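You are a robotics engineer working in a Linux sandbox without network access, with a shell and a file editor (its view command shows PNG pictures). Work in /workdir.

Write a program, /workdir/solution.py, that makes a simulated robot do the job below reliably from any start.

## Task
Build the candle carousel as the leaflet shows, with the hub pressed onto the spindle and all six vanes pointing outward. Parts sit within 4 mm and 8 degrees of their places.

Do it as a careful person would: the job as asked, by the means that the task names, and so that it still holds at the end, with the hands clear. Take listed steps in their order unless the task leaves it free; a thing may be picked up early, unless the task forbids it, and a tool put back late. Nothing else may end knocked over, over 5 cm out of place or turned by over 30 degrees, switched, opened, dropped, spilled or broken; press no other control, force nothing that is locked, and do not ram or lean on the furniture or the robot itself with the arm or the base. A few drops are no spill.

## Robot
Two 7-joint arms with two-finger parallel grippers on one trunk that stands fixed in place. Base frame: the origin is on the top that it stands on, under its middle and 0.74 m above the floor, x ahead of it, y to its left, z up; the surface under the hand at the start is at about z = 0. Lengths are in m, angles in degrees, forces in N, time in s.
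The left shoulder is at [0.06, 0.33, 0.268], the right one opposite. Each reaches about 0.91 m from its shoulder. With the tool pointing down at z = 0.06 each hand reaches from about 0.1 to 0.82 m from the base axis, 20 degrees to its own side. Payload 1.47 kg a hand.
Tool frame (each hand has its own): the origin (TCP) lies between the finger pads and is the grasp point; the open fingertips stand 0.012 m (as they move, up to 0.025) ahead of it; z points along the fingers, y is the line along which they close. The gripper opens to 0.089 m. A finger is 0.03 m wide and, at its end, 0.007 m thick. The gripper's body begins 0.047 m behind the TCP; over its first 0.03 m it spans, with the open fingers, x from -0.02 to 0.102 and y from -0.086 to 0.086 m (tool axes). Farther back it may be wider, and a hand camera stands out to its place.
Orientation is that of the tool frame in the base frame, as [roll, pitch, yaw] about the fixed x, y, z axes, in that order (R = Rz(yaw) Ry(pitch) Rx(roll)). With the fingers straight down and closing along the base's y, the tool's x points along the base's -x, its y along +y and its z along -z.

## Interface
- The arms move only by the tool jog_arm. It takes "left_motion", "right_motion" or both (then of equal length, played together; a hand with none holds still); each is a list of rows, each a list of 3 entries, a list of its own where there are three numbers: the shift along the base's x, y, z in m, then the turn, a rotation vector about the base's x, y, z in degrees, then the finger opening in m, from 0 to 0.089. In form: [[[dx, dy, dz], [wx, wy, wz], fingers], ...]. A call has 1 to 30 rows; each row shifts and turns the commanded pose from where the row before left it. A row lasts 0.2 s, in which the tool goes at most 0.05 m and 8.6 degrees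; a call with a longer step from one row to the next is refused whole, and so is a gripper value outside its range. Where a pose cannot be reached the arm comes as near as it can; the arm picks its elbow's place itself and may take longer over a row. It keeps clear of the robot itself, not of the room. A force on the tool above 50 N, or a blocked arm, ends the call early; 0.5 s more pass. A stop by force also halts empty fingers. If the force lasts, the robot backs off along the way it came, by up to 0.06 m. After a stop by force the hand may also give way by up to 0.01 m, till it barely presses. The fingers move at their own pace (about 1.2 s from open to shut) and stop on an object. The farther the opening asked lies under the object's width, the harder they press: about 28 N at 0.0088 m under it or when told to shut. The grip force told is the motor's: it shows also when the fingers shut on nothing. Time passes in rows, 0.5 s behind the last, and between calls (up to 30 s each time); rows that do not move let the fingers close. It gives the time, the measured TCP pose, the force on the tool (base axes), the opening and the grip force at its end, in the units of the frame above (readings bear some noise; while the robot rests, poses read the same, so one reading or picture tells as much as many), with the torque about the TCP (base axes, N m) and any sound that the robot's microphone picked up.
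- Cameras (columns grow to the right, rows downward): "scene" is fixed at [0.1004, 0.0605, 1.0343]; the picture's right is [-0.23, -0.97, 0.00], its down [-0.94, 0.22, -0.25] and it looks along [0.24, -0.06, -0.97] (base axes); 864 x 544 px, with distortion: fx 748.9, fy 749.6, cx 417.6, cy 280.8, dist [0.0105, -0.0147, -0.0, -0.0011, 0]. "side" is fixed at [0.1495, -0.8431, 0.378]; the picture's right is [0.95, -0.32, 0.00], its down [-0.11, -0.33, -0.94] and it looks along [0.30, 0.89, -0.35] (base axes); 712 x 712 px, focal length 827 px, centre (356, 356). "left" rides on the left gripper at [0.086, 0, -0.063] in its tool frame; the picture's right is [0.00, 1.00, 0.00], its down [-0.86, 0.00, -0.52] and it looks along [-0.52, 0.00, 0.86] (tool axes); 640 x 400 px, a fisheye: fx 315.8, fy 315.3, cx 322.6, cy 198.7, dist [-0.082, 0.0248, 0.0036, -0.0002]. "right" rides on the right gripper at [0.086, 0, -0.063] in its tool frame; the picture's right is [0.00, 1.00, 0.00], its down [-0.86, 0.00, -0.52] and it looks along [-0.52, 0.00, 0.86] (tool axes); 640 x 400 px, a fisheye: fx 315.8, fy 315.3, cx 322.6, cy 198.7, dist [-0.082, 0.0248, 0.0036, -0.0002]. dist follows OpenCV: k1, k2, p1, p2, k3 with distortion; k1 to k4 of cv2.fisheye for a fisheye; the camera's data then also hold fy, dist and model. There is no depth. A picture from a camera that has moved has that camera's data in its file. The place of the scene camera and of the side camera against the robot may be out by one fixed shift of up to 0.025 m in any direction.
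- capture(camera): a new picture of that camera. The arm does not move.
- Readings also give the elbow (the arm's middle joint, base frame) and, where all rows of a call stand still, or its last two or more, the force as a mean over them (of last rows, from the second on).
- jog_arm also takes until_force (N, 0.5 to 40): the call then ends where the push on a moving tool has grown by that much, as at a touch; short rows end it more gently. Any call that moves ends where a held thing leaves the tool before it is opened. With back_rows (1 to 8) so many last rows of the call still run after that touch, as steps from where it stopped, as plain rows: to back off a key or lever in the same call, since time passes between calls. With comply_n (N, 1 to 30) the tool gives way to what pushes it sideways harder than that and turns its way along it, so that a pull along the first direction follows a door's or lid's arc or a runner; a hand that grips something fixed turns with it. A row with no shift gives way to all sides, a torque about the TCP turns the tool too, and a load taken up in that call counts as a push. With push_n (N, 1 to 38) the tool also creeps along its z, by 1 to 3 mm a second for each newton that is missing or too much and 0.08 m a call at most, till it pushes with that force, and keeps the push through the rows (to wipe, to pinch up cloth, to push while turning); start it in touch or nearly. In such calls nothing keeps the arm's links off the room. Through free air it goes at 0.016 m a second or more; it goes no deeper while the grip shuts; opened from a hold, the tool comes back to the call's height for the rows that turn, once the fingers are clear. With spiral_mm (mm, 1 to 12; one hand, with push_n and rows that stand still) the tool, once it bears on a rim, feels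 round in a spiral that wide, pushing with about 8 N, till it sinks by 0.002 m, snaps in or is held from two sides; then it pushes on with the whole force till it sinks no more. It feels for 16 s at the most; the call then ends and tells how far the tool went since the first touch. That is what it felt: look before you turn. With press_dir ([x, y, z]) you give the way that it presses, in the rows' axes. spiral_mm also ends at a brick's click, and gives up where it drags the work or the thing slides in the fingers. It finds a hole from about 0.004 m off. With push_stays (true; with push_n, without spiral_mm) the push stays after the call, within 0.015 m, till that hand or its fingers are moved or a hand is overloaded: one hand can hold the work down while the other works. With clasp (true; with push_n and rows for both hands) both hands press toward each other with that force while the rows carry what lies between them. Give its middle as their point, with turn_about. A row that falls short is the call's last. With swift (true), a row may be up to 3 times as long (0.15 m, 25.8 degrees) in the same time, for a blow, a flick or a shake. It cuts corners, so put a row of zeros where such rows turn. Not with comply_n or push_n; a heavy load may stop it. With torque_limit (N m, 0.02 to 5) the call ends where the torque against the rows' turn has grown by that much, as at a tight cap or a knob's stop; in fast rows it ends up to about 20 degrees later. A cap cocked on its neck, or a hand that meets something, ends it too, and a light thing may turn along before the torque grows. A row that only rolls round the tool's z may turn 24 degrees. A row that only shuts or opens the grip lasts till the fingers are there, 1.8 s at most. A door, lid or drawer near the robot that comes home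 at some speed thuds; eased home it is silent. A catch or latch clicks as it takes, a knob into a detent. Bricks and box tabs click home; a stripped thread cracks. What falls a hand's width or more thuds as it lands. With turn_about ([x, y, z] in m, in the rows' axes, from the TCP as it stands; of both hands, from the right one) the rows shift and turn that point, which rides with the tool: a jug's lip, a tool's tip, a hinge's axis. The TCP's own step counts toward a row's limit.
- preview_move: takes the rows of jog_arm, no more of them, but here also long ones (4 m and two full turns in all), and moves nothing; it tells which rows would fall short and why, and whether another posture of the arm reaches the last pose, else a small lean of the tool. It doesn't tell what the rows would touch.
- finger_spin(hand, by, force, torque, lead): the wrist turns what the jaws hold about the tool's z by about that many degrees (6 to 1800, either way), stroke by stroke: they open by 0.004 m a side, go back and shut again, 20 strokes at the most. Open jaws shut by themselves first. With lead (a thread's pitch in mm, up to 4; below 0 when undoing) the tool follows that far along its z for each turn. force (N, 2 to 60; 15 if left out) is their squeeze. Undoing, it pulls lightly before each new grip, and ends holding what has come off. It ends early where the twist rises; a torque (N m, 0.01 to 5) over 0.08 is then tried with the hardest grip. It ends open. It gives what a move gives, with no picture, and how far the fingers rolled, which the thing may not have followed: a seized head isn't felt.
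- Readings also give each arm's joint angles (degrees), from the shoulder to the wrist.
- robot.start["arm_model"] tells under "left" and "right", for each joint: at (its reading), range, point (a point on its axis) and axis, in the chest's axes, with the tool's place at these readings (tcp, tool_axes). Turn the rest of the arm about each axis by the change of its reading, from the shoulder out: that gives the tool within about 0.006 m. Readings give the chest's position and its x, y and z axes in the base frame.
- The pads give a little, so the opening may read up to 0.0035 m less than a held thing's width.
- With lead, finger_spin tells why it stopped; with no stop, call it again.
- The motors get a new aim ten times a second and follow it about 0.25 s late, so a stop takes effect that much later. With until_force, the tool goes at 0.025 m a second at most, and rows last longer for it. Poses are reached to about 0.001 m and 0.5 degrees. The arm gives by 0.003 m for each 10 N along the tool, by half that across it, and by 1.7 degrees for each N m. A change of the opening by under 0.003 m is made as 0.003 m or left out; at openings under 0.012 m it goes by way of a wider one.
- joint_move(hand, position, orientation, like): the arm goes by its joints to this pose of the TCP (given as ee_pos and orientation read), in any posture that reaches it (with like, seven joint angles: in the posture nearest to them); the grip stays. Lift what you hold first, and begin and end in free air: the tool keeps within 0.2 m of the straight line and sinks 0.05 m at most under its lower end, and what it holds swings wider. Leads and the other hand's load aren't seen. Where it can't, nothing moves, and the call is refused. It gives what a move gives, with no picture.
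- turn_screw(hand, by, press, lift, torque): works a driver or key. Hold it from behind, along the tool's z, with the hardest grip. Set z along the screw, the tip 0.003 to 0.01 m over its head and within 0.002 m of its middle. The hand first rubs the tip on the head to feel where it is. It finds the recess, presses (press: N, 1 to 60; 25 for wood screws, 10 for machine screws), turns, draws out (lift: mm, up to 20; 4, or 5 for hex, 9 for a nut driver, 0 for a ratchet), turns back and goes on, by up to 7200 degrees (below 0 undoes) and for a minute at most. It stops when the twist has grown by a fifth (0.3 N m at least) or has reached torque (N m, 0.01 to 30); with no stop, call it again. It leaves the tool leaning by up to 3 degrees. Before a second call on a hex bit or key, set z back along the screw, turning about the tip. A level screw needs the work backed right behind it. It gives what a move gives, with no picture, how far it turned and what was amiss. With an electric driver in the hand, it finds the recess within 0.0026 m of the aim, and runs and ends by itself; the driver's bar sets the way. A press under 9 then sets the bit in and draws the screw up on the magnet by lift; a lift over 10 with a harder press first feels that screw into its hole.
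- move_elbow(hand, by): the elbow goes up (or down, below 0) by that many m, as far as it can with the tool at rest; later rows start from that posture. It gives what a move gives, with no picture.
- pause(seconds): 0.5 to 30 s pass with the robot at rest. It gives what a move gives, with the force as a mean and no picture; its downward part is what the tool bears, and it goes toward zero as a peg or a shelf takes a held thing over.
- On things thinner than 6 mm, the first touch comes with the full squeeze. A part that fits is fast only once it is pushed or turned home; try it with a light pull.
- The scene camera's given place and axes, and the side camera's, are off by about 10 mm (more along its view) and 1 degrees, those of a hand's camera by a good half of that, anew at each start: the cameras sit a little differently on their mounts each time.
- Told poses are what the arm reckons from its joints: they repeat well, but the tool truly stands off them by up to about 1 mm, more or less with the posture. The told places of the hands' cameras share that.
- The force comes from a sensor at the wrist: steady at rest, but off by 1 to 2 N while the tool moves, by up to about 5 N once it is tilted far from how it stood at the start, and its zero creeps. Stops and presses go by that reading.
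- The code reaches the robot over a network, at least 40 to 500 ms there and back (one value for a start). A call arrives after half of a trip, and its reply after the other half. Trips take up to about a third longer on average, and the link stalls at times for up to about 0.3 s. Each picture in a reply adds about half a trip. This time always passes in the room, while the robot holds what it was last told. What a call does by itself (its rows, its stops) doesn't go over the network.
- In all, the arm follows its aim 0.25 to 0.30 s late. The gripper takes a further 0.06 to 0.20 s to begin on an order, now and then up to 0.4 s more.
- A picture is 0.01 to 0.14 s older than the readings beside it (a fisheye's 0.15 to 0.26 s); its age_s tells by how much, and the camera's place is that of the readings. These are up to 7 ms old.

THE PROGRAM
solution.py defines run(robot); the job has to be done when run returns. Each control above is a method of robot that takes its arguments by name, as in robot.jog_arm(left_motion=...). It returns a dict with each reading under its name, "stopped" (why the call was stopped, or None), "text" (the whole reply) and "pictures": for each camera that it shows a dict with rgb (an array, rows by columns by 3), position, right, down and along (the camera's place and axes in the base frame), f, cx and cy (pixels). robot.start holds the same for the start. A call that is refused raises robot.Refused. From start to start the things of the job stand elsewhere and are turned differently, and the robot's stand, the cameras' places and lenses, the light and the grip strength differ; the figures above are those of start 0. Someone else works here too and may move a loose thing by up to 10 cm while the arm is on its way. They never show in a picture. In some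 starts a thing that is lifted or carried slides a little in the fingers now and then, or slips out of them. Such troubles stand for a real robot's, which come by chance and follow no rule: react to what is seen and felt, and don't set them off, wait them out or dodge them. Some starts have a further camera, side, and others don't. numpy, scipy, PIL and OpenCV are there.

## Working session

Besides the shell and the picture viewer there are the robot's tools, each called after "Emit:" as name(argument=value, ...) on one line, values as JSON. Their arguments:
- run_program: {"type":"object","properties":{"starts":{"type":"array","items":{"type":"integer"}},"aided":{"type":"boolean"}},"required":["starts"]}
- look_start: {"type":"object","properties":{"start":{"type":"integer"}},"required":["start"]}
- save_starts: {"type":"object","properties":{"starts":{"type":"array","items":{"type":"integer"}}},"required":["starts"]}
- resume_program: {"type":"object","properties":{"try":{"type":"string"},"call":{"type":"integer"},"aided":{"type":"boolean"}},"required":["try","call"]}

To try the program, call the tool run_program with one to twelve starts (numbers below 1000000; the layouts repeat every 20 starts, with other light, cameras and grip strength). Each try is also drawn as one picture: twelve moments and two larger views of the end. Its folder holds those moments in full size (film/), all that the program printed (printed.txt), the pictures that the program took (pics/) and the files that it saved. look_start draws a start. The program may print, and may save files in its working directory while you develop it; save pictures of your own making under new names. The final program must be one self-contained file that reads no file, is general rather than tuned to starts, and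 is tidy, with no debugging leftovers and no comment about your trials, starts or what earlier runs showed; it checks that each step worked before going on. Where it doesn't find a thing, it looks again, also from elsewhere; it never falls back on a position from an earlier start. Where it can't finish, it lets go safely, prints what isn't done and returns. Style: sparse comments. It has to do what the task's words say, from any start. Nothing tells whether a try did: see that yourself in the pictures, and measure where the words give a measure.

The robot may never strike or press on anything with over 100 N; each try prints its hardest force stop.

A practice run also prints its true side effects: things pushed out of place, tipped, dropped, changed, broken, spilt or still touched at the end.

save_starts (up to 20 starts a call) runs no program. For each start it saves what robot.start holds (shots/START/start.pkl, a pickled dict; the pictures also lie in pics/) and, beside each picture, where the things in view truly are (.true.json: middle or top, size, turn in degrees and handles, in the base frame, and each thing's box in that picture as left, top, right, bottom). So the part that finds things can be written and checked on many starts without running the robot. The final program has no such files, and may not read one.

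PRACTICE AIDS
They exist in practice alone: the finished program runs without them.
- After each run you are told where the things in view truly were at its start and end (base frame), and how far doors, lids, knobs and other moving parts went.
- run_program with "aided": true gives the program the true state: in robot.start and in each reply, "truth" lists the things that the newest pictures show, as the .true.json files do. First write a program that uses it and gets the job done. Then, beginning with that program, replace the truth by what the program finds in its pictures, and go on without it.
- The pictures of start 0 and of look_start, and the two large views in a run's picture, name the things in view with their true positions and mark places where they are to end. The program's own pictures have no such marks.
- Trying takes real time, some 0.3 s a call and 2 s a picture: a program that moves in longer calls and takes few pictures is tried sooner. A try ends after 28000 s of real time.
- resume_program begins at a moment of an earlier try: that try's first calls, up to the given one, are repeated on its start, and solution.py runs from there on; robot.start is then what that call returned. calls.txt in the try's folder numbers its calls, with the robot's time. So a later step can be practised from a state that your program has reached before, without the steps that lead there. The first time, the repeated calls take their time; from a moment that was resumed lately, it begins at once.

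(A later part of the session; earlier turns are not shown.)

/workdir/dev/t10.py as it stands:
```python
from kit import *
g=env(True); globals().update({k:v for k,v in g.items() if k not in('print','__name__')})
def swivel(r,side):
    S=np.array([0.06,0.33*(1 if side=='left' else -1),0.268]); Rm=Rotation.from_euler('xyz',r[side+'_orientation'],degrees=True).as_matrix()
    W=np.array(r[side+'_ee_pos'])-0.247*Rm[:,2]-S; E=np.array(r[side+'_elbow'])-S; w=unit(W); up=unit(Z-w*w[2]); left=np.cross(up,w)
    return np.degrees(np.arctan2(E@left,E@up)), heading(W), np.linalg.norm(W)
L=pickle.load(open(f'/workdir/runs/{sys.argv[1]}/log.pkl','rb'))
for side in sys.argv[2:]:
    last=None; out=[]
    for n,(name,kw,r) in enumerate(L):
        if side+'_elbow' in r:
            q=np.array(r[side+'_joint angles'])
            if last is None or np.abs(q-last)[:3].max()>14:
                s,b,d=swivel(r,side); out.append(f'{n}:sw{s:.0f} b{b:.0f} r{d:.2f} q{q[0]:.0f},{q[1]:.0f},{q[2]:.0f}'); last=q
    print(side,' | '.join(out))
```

```bash
cd /workdir && for r in 103 104 109; do python3 dev/t10.py 013_start$r right; grep -v capture runs/013_start$r/trace.txt | grep -A9 "plan bridge" | sed -E 's/ +/ /g' | cut -c1-330; done
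```

```text
right 0:sw-25 b23 r0.48 q85,-27,-52 | 4:sw-1 b51 r0.51 q54,-15,-2 | 7:sw-21 b22 r0.44 q57,-37,-25 | 9:sw-37 b24 r0.44 q81,-45,-38 | 11:sw-56 b28 r0.40 q96,-63,-36 | 13:sw-27 b59 r0.42 q134,-27,-72 | 15:sw-20 b52 r0.37 q101,-26,-49 | 17:sw-8 b45 r0.42 q91,-11,-44 | 20:sw-94 b-24 r0.50 q87,-77,-44 | 93:sw-64 b64 r0.44 q151,-61,-54 | 95:sw-41 b59 r0.56 q168,-36,-86 | 99:sw-94 b-25 r0.50 q87,-77,-44 | 105:sw-64 b64 r0.44 q151,-62,-54 | 107:sw-42 b59 r0.56 q167,-37,-85 | 111:sw-97 b-25 r0.50 q89,-79,-43 | 117:sw-67 b64 r0.44 q153,-64,-54 | 119:sw-46 b59 r0.56 q168,-41,-83 | 123:sw-97 b-25 r0.50 q89,-79,-42 | 129:sw-67 b64 r0.44 q153,-64,-54 | 131:sw-46 b59 r0.56 q168,-40,-83 | 135:sw-93 b-25 r0.50 q86,-76,-44 | 141:sw-63 b64 r0.44 q150,-61,-54 | 143:sw-40 b59 r0.56 q167,-36,-85 | 147:sw-97 b-25 r0.50 q89,-79,-43 | 153:sw-67 b64 r0.44 q153,-64,-54 | 155:sw-46 b59 r0.56 q168,-41,-82 | 159:sw-96 b-25 r0.50 q88,-78,-43 | 165:sw-67 b64 r0.44 q153,-64,-54 | 167:sw-45 b59 r0.56 q168,-39,-83 | 171:sw-94 b-24 r0.50 q87,-77,-44 | 177:sw-65 b64 r0.44 q151,-62,-54 | 179:sw-43 b59 r0.56 q168,-38,-85 | 183:sw-97 b-25 r0.49 q89,-79,-42 | 189:sw-67 b64 r0.44 q153,-64,-54 | 191:sw-46 b59 r0.56 q168,-40,-83 | 195:sw-94 b-25 r0.50 q87,-77,-43 | 201:sw-65 b64 r0.44 q151,-62,-54 | 203:sw-43 b59 r0.56 q168,-38,-84 | 207:sw-95 b-25 r0.50 q87,-78,-43 | 213:sw-65 b64 r0.44 q152,-63,-54 | 215:sw-44 b59 r0.56 q168,-38,-84 | 219:sw-95 b-25 r0.50 q88,-78,-43 | 225:sw-65 b64 r0.44 q152,-63,-54 | 227:sw-44 b59 r0.56 q167,-38,-84 | 231:sw-96 b-25 r0.50 q88,-78,-43 | 237:sw-67 b64 r0.44 q152,-64,-54 | 239:sw-44 b59 r0.56 q167,-39,-83 | 243:sw-99 b-25 r0.50 q90,-80,-42 | 249:sw-69 b64 r0.44 q154,-66,-54 | 251:sw-48 b59 r0.56 q168,-42,-82 | 255:sw-93 b-25 r0.50 q86,-77,-44 | 261:sw-64 b64 r0.44 q151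,-62,-54 | 263:sw-42 b59 r0.56 q167,-37,-85 | 267:sw-96 b-25 r0.50 q88,-79,-43 | 273:sw-67 b64 r0.44 q152,-64,-54 | 275:sw-46 b59 r0.56 q167,-40,-83 | 279:sw-97 b-25 r0.50 q89,-79,-42 | 285:sw-67 b64 r0.44 q153,-64,-54 | 287:sw-46 b59 r0.56 q168,-40,-83 | 291:sw-99 b-25 r0.50 q90,-80,-42
 plan bridge right cost 0.79 [218. 229.65 26.05] yaw 26.5 lean [-0.01 0.07] [317.35 24.81 191.81] yaw 93.4 lean [-0. 0.01]
 #92 t225 jog l 16r p[390.4 480. 359.5] o[179.8 0.2 -50.2] F[-0.5 -0.5 0.1] gap 29.9/0 q[ 17 -27 -32 116 -14 87 -61] e0.55 
 #93 t230 jog r 18r p[300.2 -5.9 294.2] o[-179.6 20. -179.9] F[-0.1 -0.6 -0.7] gap 69.6/0 q[151 -61 -54 126 -65 104 -74] e0.43 
 #95 t234 jog r 13r p[318.6 11.2 294.9] o[-179.9 20.1 89.9] F[ 0.4 0. -0.8] gap 69.6/0 q[168 -36 -86 97 -38 107 -5] e0.51 
 base: score 0.87 n 244 x [-0.74 -0.88 -0.63 -0.02 0.04 -0.02] [318.47 -8.03 -0.63] yaw 93.4 lean [-0.02 0.04] TRUE[-0.5 -1. -0.6] yaw -87.0 tilt 0
 pillar: score 0.76 n 111 x [ 0.03 -0.06 -0.26 -0.1 -0.18 0. ] [322.14 -69.99 6.13] yaw 93.4 lean [-0.12 -0.14] TRUE[-0.1 -0.8 -1.4] yaw -147.0 tilt 0
 pillar: score 0.69 n 96 x [ 0.23 -0.29 -0.47 -0.16 -0.07 0. ] [315.06 53.57 5.88] yaw 93.4 lean [-0.18 -0.03] TRUE[-1. -1.2 -1.6] yaw -146.0 tilt 0
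 spindle: score 0.79 n 139 x [ 0.38 -0.64 0.78 -0.17 -0.02 0. ] [318.85 -8.67 6.15] yaw 93.4 lean [-0.2 0.02] TRUE[-0.1 -0.3 0.1] yaw -146.0 tilt 0
 #97 t236 jog r 20r p[305.4 39.6 266.7] o[-179.9 20.2 90. ] F[ 0.6 0.1 -0.6] gap 43.5/0 q[176 -37 -92 96 -38 104 -3] e0.50 right hand out of reach, approached as far as the arm can: row 2 (row 2: joint 1 at its end (1 is at the shoulder); short by 0.03 m and 0.0 degrees)
 bridge: score 0.00 n 0 x [0. 0. 0. 0. 0. 0.] [189.33 215.37 0. ] yaw 26.5 lean [ 0. -0.] TRUE[ 0.3 -0.6 0. ] yaw 26.0 tilt 0
--
 plan bridge right cost 0.78 [218.02 230.15 26.11] yaw 26.5 lean [0.01 0.02] [316.73 23.98 191.36] yaw 93.4 lean [-0.02 0.04]
 #104 t254 jog l 12r p[389.2 479.3 360.3] o[179.8 -0.1 -50.1] F[-0.7 -0.4 0.1] gap 88.4/0 q[ 11 -26 -27 117 -11 87 -63] e0.55 
 #105 t259 jog r 18r p[299.3 -7. 294.4] o[179.9 20. 179.9] F[-0.3 -0.5 -0.9] gap 69.6/0 q[151 -62 -54 126 -66 104 -74] e0.43 
 #107 t263 jog r 13r p[317.3 10.4 293. ] o[-179.8 19.9 89.9] F[ 0.6 0.1 -0.6] gap 69.6/0 q[167 -37 -85 97 -38 107 -5] e0.51 
 base: score 0.86 n 245 x [-0.14 -0.09 -0.6 -0.02 0.02 0.03] [318.33 -8.12 -0.6 ] yaw 93.4 lean [-0.02 0.02] TRUE[-0.7 -1.1 -0.6] yaw -87.0 tilt 0
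 pillar: score 0.79 n 116 x [ 0.05 -0.2 -0.35 -0.03 -0.11 0. ] [322.05 -70.21 6.07] yaw 93.4 lean [-0.06 -0.09] TRUE[-0.1 -1.1 -1.4] yaw -147.0 tilt 0
 pillar: score 0.69 n 97 x [ 0.18 -0.16 -0.55 -0.14 -0. 0. ] [314.85 53.61 5.82] yaw 93.4 lean [-0.16 0.02] TRUE[-1.1 -1.1 -1.7] yaw -146.0 tilt 0
 spindle: score 0.81 n 142 x [ 0.54 -0.4 0.99 -0.09 -0.11 0. ] [318.86 -8.51 6.38] yaw 93.4 lean [-0.11 -0.08] TRUE[-0.3 -0.3 0.4] yaw -146.0 tilt 0
 #109 t266 jog r 20r p[302.6 42.1 262. ] o[-179.9 19.7 90. ] F[ 0.8 0. -0.6] gap 43.5/0 q[175 -40 -90 97 -40 104 0] e0.49 right hand out of reach, approached as far as the arm can: row 2 (row 2: joint 1 at its end (1 is at the shoulder); short by 0.025 m and 0.0 degrees)
 bridge: score 0.00 n 0 x [0. 0. 0. 0. 0. 0.] [189.37 215.87 0. ] yaw 26.5 lean [-0. -0.] TRUE[ 0.4 -0.1 -0. ] yaw 26.0 tilt 0
--
 plan bridge right cost 0.77 [218.03 230.1 26.12] yaw 26.4 lean [ 0.06 -0.07] [316.51 23.89 191.39] yaw 93.4 lean [-0.02 0.02]
 #116 t283 jog l 10r p[389.9 479.6 359.8] o[180. 0. -50.1] F[-0.6 -0.6 0.1] gap 88.4/0 q[ 6 -25 -24 117 -10 86 -65] e0.55 
 #117 t288 jog r 18r p[300.8 -7.3 293.1] o[-179.9 20.2 179.7] F[-0.3 -0.5 -0.9] gap 69.6/0 q[153 -64 -54 126 -67 106 -73] e0.42 
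 #119 t292 jog r 13r p[318.6 10.4 293.5] o[179.7 20. 89.8] F[ 0.5 0. -0.6] gap 69.6/0 q[168 -41 -83 97 -41 110 -2] e0.49 
 base: score 0.85 n 235 x [ 0.19 0.02 -0.57 0. 0.05 0.04] [318.51 -8.1 -0.57] yaw 93.4 lean [0. 0.05] TRUE[-0.5 -1.1 -0.6] yaw -87.0 tilt 0
 pillar: score 0.76 n 111 x [ 0.18 -0.16 -0.34 -0.1 -0.27 0. ] [322.41 -70.14 6.09] yaw 93.4 lean [-0.09 -0.22] TRUE[ 0.1 -1. -1.4] yaw -147.0 tilt 0
 pillar: score 0.68 n 95 x [ 0.24 -0.25 -0.61 -0.13 0. 0. ] [315.05 53.55 5.82] yaw 93.4 lean [-0.13 0.05] TRUE[-0.9 -1.3 -1.7] yaw -146.0 tilt 0
 spindle: score 0.79 n 136 x [ 0.47 -0.5 0.82 -0.17 -0.13 0. ] [318.98 -8.59 6.24] yaw 93.4 lean [-0.17 -0.08] TRUE[-0.2 -0.3 0.2] yaw -146.0 tilt 0
 #121 t294 jog r 20r p[303.7 41. 261.9] o[179.8 20.1 89.9] F[ 0.6 0. -0.5] gap 43.5/0 q[176 -40 -90 97 -40 105 0] e0.49 right hand out of reach, approached as far as the arm can: row 2 (row 2: joint 1 at its end (1 is at the shoulder); short by 0.025 m and 0.0 degrees)
 bridge: score 0.00 n 0 x [0. 0. 0. 0. 0. 0.] [189.41 215.87 0. ] yaw 26.4 lean [ 0. -0.] TRUE[ 0.4 -0.1 0. ] yaw 26.0 tilt 0
--
 plan bridge right cost 0.78 [217.9 229.78 26.04] yaw 26.5 lean [ 0.03 -0.01] [316.77 23.84 191.43] yaw 93.4 lean [0. 0.05]
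 #128 t312 jog l 10r p[389.8 480.9 359.9] o[-179.9 0.2 -49.9] F[-0.6 -0.3 0. ] gap 88.4/0 q[ -2 -24 -18 117 -7 86 -67] e0.56 
 #129 t316 jog r 18r p[300.6 -6.3 293.7] o[-179.6 19.9 180. ] F[-0.2 -0.7 -0.6] gap 69.6/0 q[153 -64 -54 126 -67 107 -73] e0.42 
 #131 t321 jog r 13r p[318.6 11.1 294.2] o[179.9 19.6 90. ] F[ 0.6 0.1 -0.6] gap 69.6/0 q[168 -40 -83 97 -41 109 -3] e0.50 
 base: score 0.85 n 246 x [ 0.02 -0.28 -0.67 -0.01 0.04 -0.03] [318.53 -8.37 -0.67] yaw 93.4 lean [-0.01 0.04] TRUE[-0.5 -1.4 -0.7] yaw -87.0 tilt 0
 pillar: score 0.82 n 119 x [ 0.07 -0.16 -0.03 -0.22 -0.23 0. ] [322.29 -70.42 6.3 ] yaw 93.4 lean [-0.23 -0.19] TRUE[-0. -1.1 -1.2] yaw -147.0 tilt 0
 pillar: score 0.61 n 86 x [ 0.18 -0.22 -0.7 -0.19 -0.03 0. ] [315.04 53.3 5.61] yaw 93.4 lean [-0.2 0.01] TRUE[-0.9 -1.4 -1.9] yaw -146.0 tilt 0
 spindle: score 0.81 n 141 x [ 0.5 -0.44 0.77 -0.12 -0.11 0. ] [319.04 -8.82 6.1 ] yaw 93.4 lean [-0.13 -0.07] TRUE[-0.1 -0.6 0.1] yaw -146.0 tilt 0
 #133 t323 jog r 20r p[305.8 42. 264.6] o[179.9 19.7 90.1] F[ 0.3 -0.1 -0.5] gap 43.5/0 q[176 -36 -93 97 -37 102 -3] e0.50 right hand out of reach, approached as far as the arm can: row 2 (row 2: joint 1 at its end (1 is at the shoulder); short by 0.028 m and 0.0 degrees)
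 bridge: score 0.00 n 0 x [0. 0. 0. 0. 0. 0.] [189.26 215.53 0. ] yaw 26.5 lean [ 0. -0.] TRUE[ 0.3 -0.5 0. ] yaw 26.0 tilt 0
--
 plan bridge right cost 0.77 [218.14 230.01 25.86] yaw 26.3 lean [0.01 0.03] [316.77 23.61 191.32] yaw 93.4 lean [-0.01 0.04]
 #140 t341 jog l 10r p[390. 480.2 359.4] o[-179.9 0.1 -49.9] F[-0.5 -0.4 0.4] gap 88.4/0 q[ -9 -23 -12 117 -5 85 -70] e0.56 
 #141 t345 jog r 18r p[300.3 -8.4 293.9] o[-179.6 19.9 -179.8] F[-0.2 -0.6 -0.6] gap 69.6/0 q[150 -61 -54 126 -65 103 -75] e0.44 
 #143 t350 jog r 13r p[317.4 9.8 294.2] o[179.8 20.1 89.8] F[ 0.7 0. -0.6] gap 69.6/0 q[167 -36 -85 97 -37 107 -5] e0.51 
 base: score 0.86 n 242 x [-0.2 0.17 -0.44 0.01 0.04 0.03] [318.33 -8.21 -0.44] yaw 93.4 lean [0.01 0.04] TRUE[-0.7 -1.2 -0.4] yaw -87.0 tilt 0
 pillar: score 0.82 n 120 x [ 0.11 0.16 0.04 -0.15 -0.19 0. ] [322.17 -69.93 6.58] yaw 93.4 lean [-0.14 -0.14] TRUE[-0.1 -0.7 -0.9] yaw -147.0 tilt 0
 pillar: score 0.69 n 95 x [ 0.28 -0.2 -0.26 -0.14 -0.1 0. ] [314.91 53.48 6.32] yaw 93.4 lean [-0.13 -0.06] TRUE[-1.2 -1.3 -1.2] yaw -146.0 tilt 0
 spindle: score 0.82 n 143 x [ 0.37 -0.56 0.9 -0.23 -0.09 0. ] [318.71 -8.77 6.46] yaw 93.4 lean [-0.21 -0.05] TRUE[-0.4 -0.4 0.5] yaw -146.0 tilt 0
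 #145 t352 jog r 20r p[304.4 41. 263.8] o[179.9 20. 89.7] F[ 1. -0.1 -0.8] gap 43.5/0 q[176 -40 -90 96 -40 105 0] e0.49 right hand out of reach, approached as far as the arm can: row 2 (row 2: joint 1 at its end (1 is at the shoulder); short by 0.026 m and 0.0 degrees)
 bridge: score 0.00 n 0 x [0. 0. 0. 0. 0. 0.] [189.45 215.81 0. ] yaw 26.3 lean [0. 0.] TRUE[ 0.4 -0.2 0. ] yaw 26.0 tilt 0
--
 plan bridge right cost 0.78 [218.05 229.97 26.14] yaw 26.4 lean [-0.02 0.09] [316.55 23.69 191.56] yaw 93.4 lean [0.01 0.04]
 #152 t370 jog l 10r p[389.7 480.7 360.2] o[-179.8 -0.3 -50.1] F[-0.7 -0.3 0.3] gap 88.4/0 q[-18 -22 -6 117 -2 85 -73] e0.56 
 #153 t374 jog r 18r p[299.8 -7.2 294.3] o[-180. 19.9 179.7] F[ 0.1 -0.4 -0.8] gap 69.6/0 q[153 -64 -54 126 -67 107 -73] e0.42 
 #155 t379 jog r 13r p[318.1 9.6 294.6] o[-179.9 19.9 90.2] F[ 0.8 0.1 -0.7] gap 69.6/0 q[168 -41 -82 97 -41 110 -2] e0.49 
 base: score 0.87 n 245 x [ 0.26 0.26 -0.48 0. 0.03 0.04] [318.6 -7.95 -0.48] yaw 93.5 lean [0. 0.03] TRUE[-0.4 -1. -0.5] yaw -87.0 tilt 0
 pillar: score 0.81 n 119 x [ 0.14 -0.04 -0.21 -0.2 -0.2 0. ] [322.5 -69.87 6.3 ] yaw 93.5 lean [-0.2 -0.16] TRUE[ 0.2 -0.6 -1.2] yaw -147.0 tilt 0
 pillar: score 0.65 n 90 x [ 0.17 -0.05 -0.28 -0.08 -0.11 0. ] [315.01 53.88 6.24] yaw 93.5 lean [-0.08 -0.08] TRUE[-1.1 -1. -1.3] yaw -146.0 tilt 0
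 spindle: score 0.79 n 138 x [ 0.56 -0.25 0.75 -0.13 -0.05 0. ] [319.16 -8.2 6.27] yaw 93.5 lean [-0.13 -0.02] TRUE[0.1 0. 0.3] yaw -146.0 tilt 0
 #157 t381 jog r 20r p[304.1 42.1 264. ] o[179.9 19.6 89.6] F[ 0.5 0.1 -0.6] gap 43.5/0 q[175 -40 -90 97 -40 104 0] e0.49 right hand out of reach, approached as far as the arm can: row 2 (row 2: joint 1 at its end (1 is at the shoulder); short by 0.025 m and 0.0 degrees)
 bridge: score 0.00 n 0 x [0. 0. 0. 0. 0. 0.] [189.34 215.75 0. ] yaw 26.4 lean [ 0. -0.] TRUE[ 0.3 -0.3 0. ] yaw 26.0 tilt 0
--
 plan bridge right cost 0.78 [218.29 229.95 25.97] yaw 26.4 lean [0. 0.03] [316.76 23.98 191.52] yaw 93.5 lean [0. 0.03]
 #164 t399 jog l 10r p[389.5 479.5 359.6] o[-179.8 -0.1 -49.9] F[-0.6 -0.2 0.2] gap 88.4/0 q[-26 -22 1 117 0 85 -75] e0.56 
 #165 t403 jog r 18r p[301.2 -7.4 294.1] o[-179.8 20.2 -179.7] F[ 0. -0.5 -0.7] gap 69.6/0 q[153 -64 -54 126 -67 106 -74] e0.42 
 #167 t408 jog r 13r p[318.1 10.6 294.6] o[179.8 19.9 89.9] F[ 0.9 0. -0.7] gap 69.6/0 q[168 -39 -83 97 -40 109 -3] e0.50 
 base: score 0.87 n 240 x [-0.06 -0.15 -0.61 -0.03 0.03 -0.09] [318.54 -8.1 -0.61] yaw 93.4 lean [-0.03 0.03] TRUE[-0.5 -1.1 -0.6] yaw -87.0 tilt 0
 pillar: score 0.81 n 119 x [ 0.06 -0.12 -0.3 -0.04 -0.14 0. ] [322.27 -70.11 6.12] yaw 93.4 lean [-0.07 -0.11] TRUE[ 0.1 -1. -1.4] yaw -147.0 tilt 0
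 pillar: score 0.69 n 97 x [ 0.3 -0.05 -0.27 -0.02 -0.13 0. ] [315.16 53.75 6.09] yaw 93.4 lean [-0.05 -0.1 ] TRUE[-1. -1.2 -1.4] yaw -146.0 tilt 0
 spindle: score 0.82 n 141 x [ 0.46 -0.54 0.85 -0.12 -0.05 0. ] [318.99 -8.64 6.24] yaw 93.4 lean [-0.15 -0.02] TRUE[-0.1 -0.3 0.2] yaw -146.0 tilt 0
 #169 t410 jog r 20r p[304.5 40.2 264.7] o[179.8 20. 90. ] F[ 0.6 0.2 -0.5] gap 43.5/0 q[175 -37 -92 97 -38 103 -2] e0.50 right hand out of reach, approached as far as the arm can: row 2 (row 2: joint 1 at its end (1 is at the shoulder); short by 0.027 m and 0.0 degrees)
 bridge: score 0.00 n 0 x [0. 0. 0. 0. 0. 0.] [189.62 215.72 0. ] yaw 26.4 lean [ 0. -0.] TRUE[ 0.6 -0.3 0. ] yaw 26.0 tilt 0
--
 plan bridge right cost 0.79 [218.14 229.93 26.09] yaw 26.4 lean [-0. 0.05] [316.73 23.94 191.38] yaw 93.4 lean [-0.03 0.03]
 #176 t427 jog l 10r p[389.2 480.1 360.2] o[179.9 -0.2 -49.9] F[-0.3 -0.2 0.2] gap 88.4/0 q[-36 -22 9 117 4 85 -78] e0.56 
 #177 t432 jog r 18r p[300.7 -7.6 293.7] o[-179.8 19.9 -179.7] F[ 0. -0.4 -0.9] gap 69.6/0 q[151 -62 -54 126 -66 104 -74] e0.43 
 #179 t436 jog r 13r p[318. 10.5 293.9] o[-179.9 20.1 90.2] F[ 0.8 0.1 -0.6] gap 69.6/0 q[168 -38 -85 97 -39 108 -4] e0.50 
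 base: score 0.88 n 242 x [-0.05 0.03 -0.32 -0.02 0.03 0.11] [318.48 -8.06 -0.32] yaw 93.5 lean [-0.02 0.03] TRUE[-0.5 -1.1 -0.3] yaw -87.0 tilt 0
 pillar: score 0.77 n 112 x [ 0.05 0.06 -0.18 -0.08 -0.2 0. ] [322.32 -69.89 6.52] yaw 93.5 lean [-0.1 -0.17] TRUE[ 0.1 -0.7 -1. ] yaw -147.0 tilt 0
 pillar: score 0.68 n 94 x [ 0.25 -0.07 -0.69 -0.06 0.02 0. ] [314.94 53.75 5.97] yaw 93.5 lean [-0.08 0.05] TRUE[-1. -1.1 -1.5] yaw -146.0 tilt 0
 spindle: score 0.78 n 135 x [ 0.39 -0.57 0.91 -0.25 -0.04 0. ] [318.88 -8.63 6.59] yaw 93.5 lean [-0.27 -0.02] TRUE[-0.2 -0.1 0.6] yaw -146.0 tilt 0
 #181 t439 jog r 20r p[304.5 40.4 264.6] o[-179.9 20.1 90.3] F[ 0.6 0.2 -0.7] gap 43.5/0 q[176 -40 -90 96 -40 105 -1] e0.49 right hand out of reach, approached as far as the arm can: row 2 (row 2: joint 1 at its end (1 is at the shoulder); short by 0.028 m and 0.0 degrees)
 bridge: score 0.00 n 0 x [0. 0. 0. 0. 0. 0.] [189.45 215.7 0. ] yaw 26.4 lean [ 0. -0.] TRUE[ 0.5 -0.3 0. ] yaw 26.0 tilt 0
--
 plan bridge right cost 0.78 [218.2 229.77 26.38] yaw 26.4 lean [ 0.06 -0.1 ] [316.62 23.94 191.67] yaw 93.5 lean [-0.02 0.03]
 #188 t456 jog l 10r p[389.7 480.5 360.2] o[-179.8 0. -49.9] F[-0.6 -0.3 0.4] gap 88.4/0 q[-48 -24 18 117 7 85 -82] e0.56 
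 #189 t460 jog r 18r p[299.9 -6.1 293.7] o[-179.8 19.8 -180. ] F[ 0.1 -0.2 -0.9] gap 69.6/0 q[153 -64 -54 126 -67 107 -73] e0.42 
 #191 t465 jog r 13r p[318.1 10.3 293.5] o[180. 20.2 89.8] F[ 0.9 0.3 -0.6] gap 69.6/0 q[168 -40 -83 97 -41 110 -2] e0.49 
 base: score 0.88 n 246 x [-0.03 -0.02 -0.32 -0.01 0.01 -0.05] [318.45 -8.08 -0.32] yaw 93.4 lean [-0.01 0.01] TRUE[-0.6 -1.1 -0.3] yaw -87.0 tilt 0
 pillar: score 0.76 n 111 x [ 0.11 -0.02 0.02 -0.24 -0.21 0. ] [322.28 -69.99 6.71] yaw 93.4 lean [-0.24 -0.2 ] TRUE[-0. -0.6 -0.8] yaw -147.0 tilt 0
 pillar: score 0.70 n 96 x [ 0.26 -0.23 -0.49 -0.19 -0.07 0. ] [314.98 53.58 6.18] yaw 93.4 lean [-0.19 -0.07] TRUE[-1.1 -1.1 -1.3] yaw -146.0 tilt 0
 spindle: score 0.83 n 146 x [ 0.53 -0.39 0.85 -0.19 -0.12 0. ] [318.97 -8.47 6.52] yaw 93.4 lean [-0.2 -0.11] TRUE[-0.2 -0.1 0.5] yaw -146.0 tilt 0
< truncated lines 98-106 >
...illar: score 0.78 n 115 x [ 0.1 -0.05 -0.01 -0.2 -0.24 0. ] [322.26 -69.92 6.28] yaw 93.4 lean [-0.2 -0.19] TRUE[-0. -0.6 -1.2] yaw -147.0 tilt 0
 pillar: score 0.66 n 91 x [ 0.22 -0.16 -0.32 -0.05 -0.1 0. ] [314.94 53.74 5.99] yaw 93.4 lean [-0.04 -0.05] TRUE[-1.1 -1.2 -1.5] yaw -146.0 tilt 0
 spindle: score 0.83 n 146 x [ 0.39 -0.5 0.95 -0.15 -0.16 0. ] [318.83 -8.49 6.25] yaw 93.4 lean [-0.14 -0.11] TRUE[-0.4 -0.2 0.2] yaw -146.0 tilt 0
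 #205 t496 jog r 20r p[303.7 40.7 262.6] o[-179.9 20.2 90.2] F[ 1. 0.2 -0.6] gap 43.5/0 q[176 -38 -92 97 -39 104 -2] e0.50 right hand out of reach, approached as far as the arm can: row 2 (row 2: joint 1 at its end (1 is at the shoulder); short by 0.025 m and 0.0 degrees)
 bridge: score 0.00 n 0 x [0. 0. 0. 0. 0. 0.] [189.53 215.55 0. ] yaw 26.4 lean [-0. -0.] TRUE[ 0.5 -0.5 -0. ] yaw 26.0 tilt 0
--
 plan bridge right cost 0.80 [218.34 229.96 25.9 ] yaw 26.4 lean [0. 0.03] [316.67 23.94 191.31] yaw 93.4 lean [0. 0.05]
 #212 t513 jog l 10r p[389.3 479.3 360.1] o[179.9 0. -49.8] F[-0.3 -0.3 0.1] gap 88.4/0 q[-69 -28 33 116 15 88 -89] e0.55 
 #213 t518 jog r 18r p[300.6 -7.1 294. ] o[-179.7 19.9 -180. ] F[-0.1 -0.1 -0.9] gap 69.6/0 q[152 -63 -54 126 -66 105 -74] e0.43 
 #215 t522 jog r 13r p[318.2 11.1 294. ] o[-180. 20.1 90.3] F[ 0.8 0.1 -0.7] gap 69.6/0 q[168 -38 -84 97 -40 108 -4] e0.50 
 base: score 0.88 n 248 x [ 0.08 0.01 -0.52 -0.02 0.05 -0.09] [318.51 -7.98 -0.52] yaw 93.3 lean [-0.02 0.05] TRUE[-0.5 -1. -0.5] yaw -87.0 tilt 0
 pillar: score 0.75 n 109 x [ 0.09 -0.14 -0.18 -0.14 -0.19 0. ] [322.22 -70.01 6.33] yaw 93.3 lean [-0.16 -0.15] TRUE[-0. -0.8 -1.2] yaw -147.0 tilt 0
 pillar: score 0.70 n 99 x [ 0.27 -0.21 -0.51 -0.05 -0.04 0. ] [315.16 53.71 5.95] yaw 93.3 lean [-0.07 0. ] TRUE[-0.8 -1.2 -1.6] yaw -146.0 tilt 0
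 spindle: score 0.83 n 146 x [ 0.42 -0.52 0.91 -0.08 -0.14 0. ] [318.94 -8.5 6.4 ] yaw 93.3 lean [-0.11 -0.1 ] TRUE[-0.2 -0.3 0.4] yaw -146.0 tilt 0
 #217 t525 jog r 20r p[304.3 41.2 264.2] o[180. 20. 90.] F[ 0.6 0.1 -0.6] gap 43.5/0 q[176 -38 -92 96 -39 104 -2] e0.50 right hand out of reach, approached as far as the arm can: row 2 (row 2: joint 1 at its end (1 is at the shoulder); short by 0.027 m and 0.0 degrees)
 bridge: score 0.00 n 0 x [0. 0. 0. 0. 0. 0.] [189.66 215.75 0. ] yaw 26.4 lean [ 0. -0.] TRUE[ 0.7 -0.3 0. ] yaw 26.0 tilt 0
--
 plan bridge right cost 0.82 [218.01 229.95 25.89] yaw 26.5 lean [ 0.04 -0.02] [316.79 24.05 191.47] yaw 93.3 lean [-0.02 0.05]
 #224 t542 jog l 10r p[390.6 480.8 359.8] o[-179.9 0.1 -50. ] F[-0.5 -0.2 0. ] gap 88.4/0 q[-80 -32 40 116 20 89 -95] e0.54 
 #225 t547 jog r 18r p[301.4 -7.3 294.8] o[-179.8 20.1 -179.8] F[-0.1 -0.3 -0.8] gap 69.6/0 q[152 -63 -54 126 -66 105 -74] e0.43 
 #227 t551 jog r 13r p[318.5 8.9 294.4] o[179.8 20.2 89.7] F[ 1.1 0.1 -0.8] gap 69.6/0 q[167 -38 -84 97 -39 108 -4] e0.50 
 base: score 0.89 n 236 x [-0.3 -0.1 -0.21 0.03 0.04 0.13] [318.21 -8.08 -0.21] yaw 93.5 lean [0.03 0.04] TRUE[-0.8 -1.1 -0.2] yaw -87.0 tilt 0
 pillar: score 0.75 n 110 x [ 0.08 0.1 -0.35 -0.14 -0.18 0. ] [322.06 -69.86 6.41] yaw 93.5 lean [-0.12 -0.15] TRUE[-0.2 -0.7 -1.1] yaw -147.0 tilt 0
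 pillar: score 0.64 n 88 x [ 0.27 -0.18 -0.69 -0.13 0.01 0. ] [314.72 53.62 6.12] yaw 93.5 lean [-0.11 0.05] TRUE[-1.2 -1.2 -1.4] yaw -146.0 tilt 0
 spindle: score 0.80 n 136 x [ 0.41 -0.53 0.71 -0.22 -0.11 0. ] [318.62 -8.61 6.5 ] yaw 93.5 lean [-0.2 -0.07] TRUE[-0.5 -0.2 0.5] yaw -146.0 tilt 0
 #229 t554 jog r 20r p[304.6 41.8 263. ] o[179.6 19.7 89.7] F[ 0.8 0.4 -0.6] gap 43.5/0 q[175 -40 -90 97 -40 104 0] e0.49 right hand out of reach, approached as far as the arm can: row 2 (row 2: joint 1 at its end (1 is at the shoulder); short by 0.025 m and 1.0 degrees)
 bridge: score 0.00 n 0 x [0. 0. 0. 0. 0. 0.] [189.37 215.71 0. ] yaw 26.5 lean [ 0. -0.] TRUE[ 0.4 -0.3 0. ] yaw 26.0 tilt 0
--
 plan bridge right cost 0.78 [218.17 230.08 25.98] yaw 26.4 lean [ 0.03 -0. ] [316.39 23.78 191.8 ] yaw 93.5 lean [0.03 0.04]
 #236 t571 jog l 10r p[389.6 479.8 359.5] o[-180. -0.3 -50.1] F[-0.4 0.1 0. ] gap 88.4/0 q[-80 -32 40 116 20 89 -95] e0.54 
 #237 t576 jog r 18r p[298.3 -7.6 293.9] o[180. 19.9 180. ] F[-0.1 -0.1 -0.8] gap 69.6/0 q[152 -64 -54 126 -66 106 -73] e0.43 
 #239 t581 jog r 15r p[316.5 8.5 294.8] o[179.8 19.9 89.9] F[ 0.8 0.2 -0.7] gap 69.6/0 q[167 -39 -83 97 -40 109 -3] e0.50 
 base: score 0.88 n 245 x [ 0.23 0.1 -0.61 -0.02 0.06 -0.14] [318.44 -7.98 -0.61] yaw 93.3 lean [-0.02 0.06] TRUE[-0.5 -1. -0.6] yaw -87.0 tilt 0
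 pillar: score 0.75 n 112 x [ 0.1 -0.15 -0.05 -0.11 -0.2 0. ] [322.16 -70.03 6.34] yaw 93.3 lean [-0.13 -0.15] TRUE[-0.1 -0.8 -1.2] yaw -147.0 tilt 0
 pillar: score 0.72 n 99 x [ 0.29 -0.2 -0.21 -0.03 -0.18 0. ] [315.12 53.71 6.16] yaw 93.3 lean [-0.05 -0.12] TRUE[-1.1 -1.2 -1.3] yaw -146.0 tilt 0
 spindle: score 0.78 n 137 x [ 0.29 -0.49 0.91 -0.09 -0.08 0. ] [318.74 -8.47 6.3 ] yaw 93.3 lean [-0.11 -0.03] TRUE[-0.3 -0.3 0.3] yaw -146.0 tilt 0
 #241 t584 jog r 20r p[303.7 41.4 263.2] o[179.8 19.8 89.5] F[ 0.7 0.4 -0.6] gap 43.5/0 q[176 -42 -89 96 -42 106 1] e0.49 right hand out of reach, approached as far as the arm can: row 2 (row 2: joint 1 at its end (1 is at the shoulder); short by 0.025 m and 0.0 degrees)
 bridge: score 0.00 n 0 x [0. 0. 0. 0. 0. 0.] [189.52 215.86 0. ] yaw 26.4 lean [ 0. -0.] TRUE[ 0.5 -0.1 -0. ] yaw 26.0 tilt 0
--
 plan bridge right cost 0.83 [218.25 229.97 26.06] yaw 26.4 lean [ 0.04 -0.03] [316.76 24.02 191.38] yaw 93.3 lean [-0.02 0.06]
 #248 t601 jog l 12r p[390.2 480. 361.6] o[-180. -0.1 -50.1] F[-0.3 0. 0.1] gap 88.4/0 q[-79 -31 40 116 19 89 -94] e0.54 
 #249 t606 jog r 18r p[300.5 -6.4 293.2] o[-179.6 19.9 -179.9] F[ 0.1 -0.3 -0.7] gap 69.6/0 q[154 -66 -54 126 -68 108 -73] e0.42 
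 #251 t610 jog r 13r p[319. 9.3 293.7] o[-179.9 20.1 89.8] F[ 0.9 0.4 -0.6] gap 69.6/0 q[168 -42 -82 96 -42 111 -1] e0.49 
 base: score 0.87 n 244 x [ 0.2 -0.26 -0.64 0.01 0.05 0.1 ] [318.63 -8.24 -0.64] yaw 93.4 lean [0.01 0.05] TRUE[-0.3 -1.2 -0.6] yaw -87.0 tilt 0
 pillar: score 0.81 n 121 x [-0.06 -0.04 -0.11 -0.18 -0.14 0. ] [322.31 -70.17 6.24] yaw 93.4 lean [-0.17 -0.09] TRUE[ 0.2 -0.9 -1.3] yaw -147.0 tilt 0
 pillar: score 0.64 n 89 x [ 0.24 -0.07 -0.61 -0.15 -0.02 0. ] [315.16 53.57 5.77] yaw 93.4 lean [-0.14 0.03] TRUE[-0.8 -1.2 -1.7] yaw -146.0 tilt 0
 spindle: score 0.79 n 139 x [ 0.56 -0.49 0.9 -0.21 -0.2 0. ] [319.2 -8.73 6.27] yaw 93.4 lean [-0.19 -0.15] TRUE[-0.1 -0.4 0.3] yaw -146.0 tilt 0
 #253 t613 jog r 20r p[305.9 42.5 263.3] o[-180. 19.7 90. ] F[ 0.6 0.6 -0.6] gap 43.5/0 q[176 -37 -93 97 -38 103 -2] e0.50 right hand out of reach, approached as far as the arm can: row 2 (row 2: joint 1 at its end (1 is at the shoulder); short by 0.026 m and 1.0 degrees)
 bridge: score 0.00 n 0 x [0. 0. 0. 0. 0. 0.] [189.6 215.76 0. ] yaw 26.4 lean [-0. -0.] TRUE[ 0.6 -0.2 -0. ] yaw 26.0 tilt 0
--
 plan bridge right cost 0.77 [218.27 229.79 25.98] yaw 26.4 lean [ 0.06 -0.07] [316.9 23.67 191.37] yaw 93.4 lean [0.01 0.05]
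 #260 t631 jog l 12r p[389.5 480.8 360.3] o[180. 0.1 -49.7] F[-0.2 0.1 0.1] gap 88.4/0 q[-78 -31 39 116 19 89 -94] e0.54 
 #261 t635 jog r 18r p[300.1 -7.5 293.5] o[-180. 19.5 -180. ] F[ 0. -0.2 -0.5] gap 69.6/0 q[151 -62 -54 126 -65 104 -74] e0.43 
 #263 t640 jog r 13r p[318.2 9.6 294. ] o[180. 20.1 90.1] F[ 1. 0.3 -0.6] gap 69.6/0 q[167 -37 -85 97 -38 108 -5] e0.51 
 base: score 0.87 n 244 x [-0.01 0.09 -0.82 0.01 0.01 0.01] [318.63 -8.15 -0.82] yaw 93.5 lean [0.01 0.01] TRUE[-0.4 -1.2 -0.8] yaw -87.0 tilt 0
 pillar: score 0.76 n 112 x [ 0.05 -0.26 -0.33 -0.22 -0.11 0. ] [322.42 -70.3 5.83] yaw 93.5 lean [-0.21 -0.1 ] TRUE[ 0.3 -1. -1.7] yaw -147.0 tilt 0
 pillar: score 0.67 n 93 x [ 0.2 -0.17 -0.62 -0.23 0.02 0. ] [315.09 53.56 5.58] yaw 93.5 lean [-0.21 0.03] TRUE[-0.9 -1.1 -1.9] yaw -146.0 tilt 0
 spindle: score 0.81 n 142 x [ 0.51 -0.4 1.01 -0.21 -0.06 0. ] [319.14 -8.55 6.19] yaw 93.5 lean [-0.2 -0.05] TRUE[ 0. -0.2 0.2] yaw -146.0 tilt 0
 #265 t642 jog r 20r p[305.1 42. 262.5] o[179.8 19.7 89.5] F[ 1.2 0.2 -0.6] gap 43.5/0 q[176 -40 -91 97 -40 104 0] e0.49 right hand out of reach, approached as far as the arm can: row 2 (row 2: joint 1 at its end (1 is at the shoulder); short by 0.025 m and 0.0 degrees)
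 bridge: score 0.00 n 0 x [0. 0. 0. 0. 0. 0.] [189.64 215.58 0. ] yaw 26.4 lean [-0. -0.] TRUE[ 0.6 -0.4 0. ] yaw 26.0 tilt 0
--
 plan bridge right cost 0.76 [218.15 229.86 25.96] yaw 26.4 lean [0.02 0.02] [316.74 23.75 191.19] yaw 93.5 lean [0.01 0.01]
 #272 t660 jog l 10r p[390.1 480.2 359.5] o[180. -0.1 -50.1] F[-0.2 -0.1 -0.1] gap 88.4/0 q[-78 -31 39 116 19 89 -94] e0.54 
 #273 t664 jog r 18r p[300.4 -7.2 293.6] o[ 179.9 19.9 -179.8] F[ 0. -0.4 -0.7] gap 69.6/0 q[152 -64 -54 126 -67 106 -74] e0.42 
 #275 t669 jog r 13r p[318. 9.5 293.7] o[179.9 19.8 89.9] F[ 0.9 0.2 -0.5] gap 69.6/0 q[167 -40 -83 97 -40 109 -3] e0.50 
 base: score 0.86 n 243 x [-0.35 0.23 -0.23 0. 0.05 -0. ] [318.27 -7.92 -0.23] yaw 93.5 lean [0. 0.05] TRUE[-0.7 -0.9 -0.2] yaw -87.0 tilt 0
 pillar: score 0.80 n 118 x [ 0. -0.18 -0.35 -0.25 -0.16 0. ] [322.02 -69.99 6.41] yaw 93.5 lean [-0.24 -0.11] TRUE[-0.2 -0.6 -1.1] yaw -147.0 tilt 0
 pillar: score 0.63 n 87 x [ 0.31 -0.18 -0.54 -0.08 -0.12 0. ] [314.86 53.79 6.23] yaw 93.5 lean [-0.08 -0.07] TRUE[-1.3 -1.1 -1.3] yaw -146.0 tilt 0
 spindle: score 0.81 n 142 x [ 0.64 -0.35 0.79 -0.14 -0.13 0. ] [318.92 -8.27 6.56] yaw 93.5 lean [-0.13 -0.08] TRUE[-0.2 -0. 0.6] yaw -146.0 tilt 0
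 #277 t671 jog r 20r p[305.4 41.4 262.6] o[-180. 19.9 90. ] F[ 1. 0.1 -0.5] gap 43.5/0 q[176 -40 -90 97 -40 105 0] e0.49 right hand out of reach, approached as far as the arm can: row 2 (row 2: joint 1 at its end (1 is at the shoulder); short by 0.025 m and 0.0 degrees)
 bridge: score 0.00 n 0 x [0. 0. 0. 0. 0. 0.] [189.47 215.65 0. ] yaw 26.4 lean [ 0. -0.] TRUE[ 0.5 -0.3 0. ] yaw 26.0 tilt 0
--
 plan bridge right cost 0.79 [218.25 230. 25.96] yaw 26.3 lean [0.02 0.02] [316.51 24.01 191.77] yaw 93.5 lean [0. 0.05]
 #284 t688 jog l 10r p[390.1 480.5 360.5] o[179.7 0.1 -50. ] F[-0.1 0. 0.2] gap 88.4/0 q[-78 -31 39 116 19 89 -93] e0.54 
 #285 t693 jog r 18r p[300.5 -6.6 294.4] o[-179.9 19.9 179.9] F[ 0.2 -0.3 -0.7] gap 69.6/0 q[153 -64 -54 126 -67 106 -73] e0.42 
 #287 t698 jog r 13r p[318.6 10.1 294.2] o[179.9 20.3 90.1] F[ 1.2 0.3 -0.7] gap 69.6/0 q[168 -40 -83 96 -41 110 -3] e0.50 
 base: score 0.88 n 242 x [ 0.17 -0.28 -0.65 -0. 0.05 0.04] [318.44 -8.2 -0.65] yaw 93.5 lean [-0. 0.05] TRUE[-0.5 -1.2 -0.7] yaw -87.0 tilt 0
 pillar: score 0.77 n 113 x [ 0.03 0.04 -0.13 -0.16 -0.23 0. ] [322.26 -70.04 6.21] yaw 93.5 lean [-0.17 -0.18] TRUE[-0. -0.8 -1.3] yaw -147.0 tilt 0
 pillar: score 0.62 n 86 x [ 0.18 -0.19 -0.64 -0.18 0.01 0. ] [314.85 53.49 5.7 ] yaw 93.5 lean [-0.18 0.07] TRUE[-1. -1.2 -1.8] yaw -146.0 tilt 0
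 spindle: score 0.83 n 146 x [ 0.55 -0.44 1.05 -0.18 -0.19 0. ] [319. -8.64 6.4 ] yaw 93.5 lean [-0.19 -0.14] TRUE[-0.3 -0.3 0.4] yaw -146.0 tilt 0
 #289 t700 jog r 20r p[304.4 42. 263.2] o[-180. 19.9 89.7] F[ 1. 0.1 -0.5] gap 43.5/0 q[176 -42 -89 96 -41 106 1] e0.49 right hand out of reach, approached as far as the arm can: row 2 (row 2: joint 1 at its end (1 is at the shoulder); short by 0.025 m and 0.0 degrees)
 bridge: score 0.00 n 0 x [0. 0. 0. 0. 0. 0.] [189.56 215.82 0. ] yaw 26.3 lean [ 0. -0.] TRUE[ 0.6 -0.2 0. ] yaw 26.0 tilt 0
right 0:sw-27 b21 r0.46 q81,-30,-50 | 4:sw1 b51 r0.51 q48,-16,3 | 7:sw-17 b22 r0.44 q52,-36,-21 | 9:sw-32 b24 r0.44 q75,-42,-35 | 11:sw-50 b28 r0.40 q90,-60,-34 | 13:sw-20 b50 r0.45 q132,-19,-80 | 15:sw-16 b43 r0.40 q98,-18,-54 | 17:sw-1 b38 r0.46 q87,-2,-48 | 20:sw-88 b-25 r0.50 q83,-73,-46 | 92:sw-66 b55 r0.46 q145,-62,-58 | 94:sw-44 b33 r0.48 q114,-41,-63 | 97:sw-65 b53 r0.58 q167,-55,-77 | 98:sw-51 b59 r0.58 q176,-46,-92
 plan bridge right cost 0.81 [265.3 224.47 25.92] yaw 177.9 lean [-0. 0.04] [386.15 10.86 191.77] yaw 80.9 lean [ 0. -0.01]
 #91 t218 jog l 16r p[389.5 480.1 359.8] o[179.9 0.1 -49.7] F[ 0. -0.1 0.4] gap 30.0/0 q[ 23 -29 -35 116 -16 88 -58] e0.55 
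 #92 t222 jog r 18r p[363. -21. 293.6] o[-179.8 19.8 -179.9] F[0. 0.2 0.1] gap 69.6/0 q[145 -62 -58 123 -68 101 -84] e0.43 
 #94 t230 jog r 30r p[384. -36.1 293.5] o[-171.5 15.5 -50.7] F[0.9 0.9 0.2] gap 69.6/0 q[114 -41 -63 124 -26 66 114] e0.50 
 #95 t232 jog r 4r p[386.2 -37.5 293.5] o[179.8 20.3 -75. ] F[0.6 0.7 0.6] gap 69.6/0 q[111 -38 -63 123 -19 65 131] e0.51 
 base: score 0.89 n 246 x [-1.11 -0.8 -0.96 -0.02 -0. 0.05] [380.04 -21.53 -0.96] yaw 81.0 lean [-0.02 -0. ] TRUE[ 0. -0.5 -1. ] yaw -99.0 tilt 0
 pillar: score 0.66 n 88 x [ 0.27 0.04 0.06 -0.04 0.03 0. ] [370.6 -82.73 6.12] yaw 81.0 lean [-0.06 0.03] TRUE[-0.4 -0.6 -1.4] yaw -141.0 tilt 0
 pillar: score 0.87 n 149 x [ 0.54 -0.1 -0.2 0.07 0.01 0. ] [390.29 39.6 5.81] yaw 81.0 lean [0.05 0.01] TRUE[ 0.3 -0.5 -1.7] yaw -143.0 tilt 0
 spindle: score 0.77 n 118 x [ 0.28 0.17 0.34 0.43 -0.03 0. ] [380.32 -21.36 5.38] yaw 81.0 lean [ 0.41 -0.03] TRUE[ 0.3 -0.1 -0.6] yaw -142.0 tilt 0
 #97 t239 jog r 30r p[360.4 93.4 294.4] o[178.6 -4.2 122.6] F[ 0.5 0.4 -0.1] gap 43.7/0 q[167 -55 -77 96 -52 93 -33] e0.45 
right 0:sw-27 b20 r0.45 q80,-31,-50 | 4:sw1 b51 r0.51 q47,-15,3 | 7:sw-17 b22 r0.44 q52,-36,-21 | 9:sw-31 b24 r0.44 q74,-42,-34 | 11:sw-50 b27 r0.40 q90,-59,-35 | 13:sw-18 b59 r0.41 q119,-19,-59 | 15:sw-16 b53 r0.36 q91,-25,-39 | 20:sw-87 b-24 r0.50 q82,-72,-46 | 92:sw-55 b66 r0.43 q144,-56,-52 | 94:sw-29 b60 r0.55 q162,-25,-87
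 plan bridge right cost 0.92 [280.88 234.95 25.7 ] yaw 168.9 lean [-0.01 0.02] [309.17 18.07 191.3 ] yaw 85.2 lean [-0.01 -0.01]
 #91 t207 jog l 16r p[388.8 479.5 359.6] o[-179.9 0. -49.9] F[-0.1 -0.2 0. ] gap 30.0/0 q[ 19 -28 -32 117 -14 87 -60] e0.55 
 #92 t211 jog r 18r p[287. -12.7 293.3] o[ 180. 20.2 -179.9] F[-0.5 -0.1 -0.5] gap 69.9/0 q[144 -56 -52 129 -60 98 -76] e0.46 
 #94 t215 jog r 13r p[305.2 5. 293.9] o[179.8 19.9 89.9] F[-0.3 0.1 -0.4] gap 69.9/0 q[162 -25 -87 101 -29 101 -11] e0.53 
 base: score 0.88 n 245 x [ 2.02 -1.31 -0.89 0.01 0.03 -0.15] [308.53 -15.16 -0.89] yaw 85.1 lean [0.01 0.03] TRUE[ 0.5 -0.2 -0.9] yaw -95.0 tilt 0
 pillar: score 0.87 n 121 x [-0.03 -0.04 0.03 -0.11 0.05 0. ] [303.15 -76.97 6.14] yaw 85.1 lean [-0.1 0.08] TRUE[ 0.3 -0.8 -1.4] yaw -155.0 tilt 0
 pillar: score 0.72 n 99 x [ 0.12 0. -0.61 -0.17 -0.05 0. ] [314. 46.61 5.51] yaw 85.1 lean [-0.16 -0.02] TRUE[ 1. -0.1 -2. ] yaw -139.0 tilt 0
 spindle: score 0.85 n 144 x [-0.16 -0.31 0.62 0.01 -0.06 0. ] [308.37 -15.47 5.74] yaw 85.1 lean [ 0.02 -0.03] TRUE[ 1.3 -0.5 -0.3] yaw -155.0 tilt 0
 #96 t217 jog r 12r p[299.6 66.9 236.5] o[-174.7 13.4 112.1] F[-0.3 0. -0.7] gap 44.1/0 q[175 -38 -93 101 -39 94 -22] e0.50 right hand out of reach, approached as far as the arm can: row 4 (row 4: joint 1 at its end (1 is at the shoulder); short by 0.029 m and 8.0 degrees)
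 bridge: score 0.00 n 0 x [0. 0. 0. 0. 0. 0.] [312.27 228.8 0. ] yaw 168.9 lean [-0. 0.] TRUE[-0.7 -0.2 0. ] yaw -11.0 tilt 0
```

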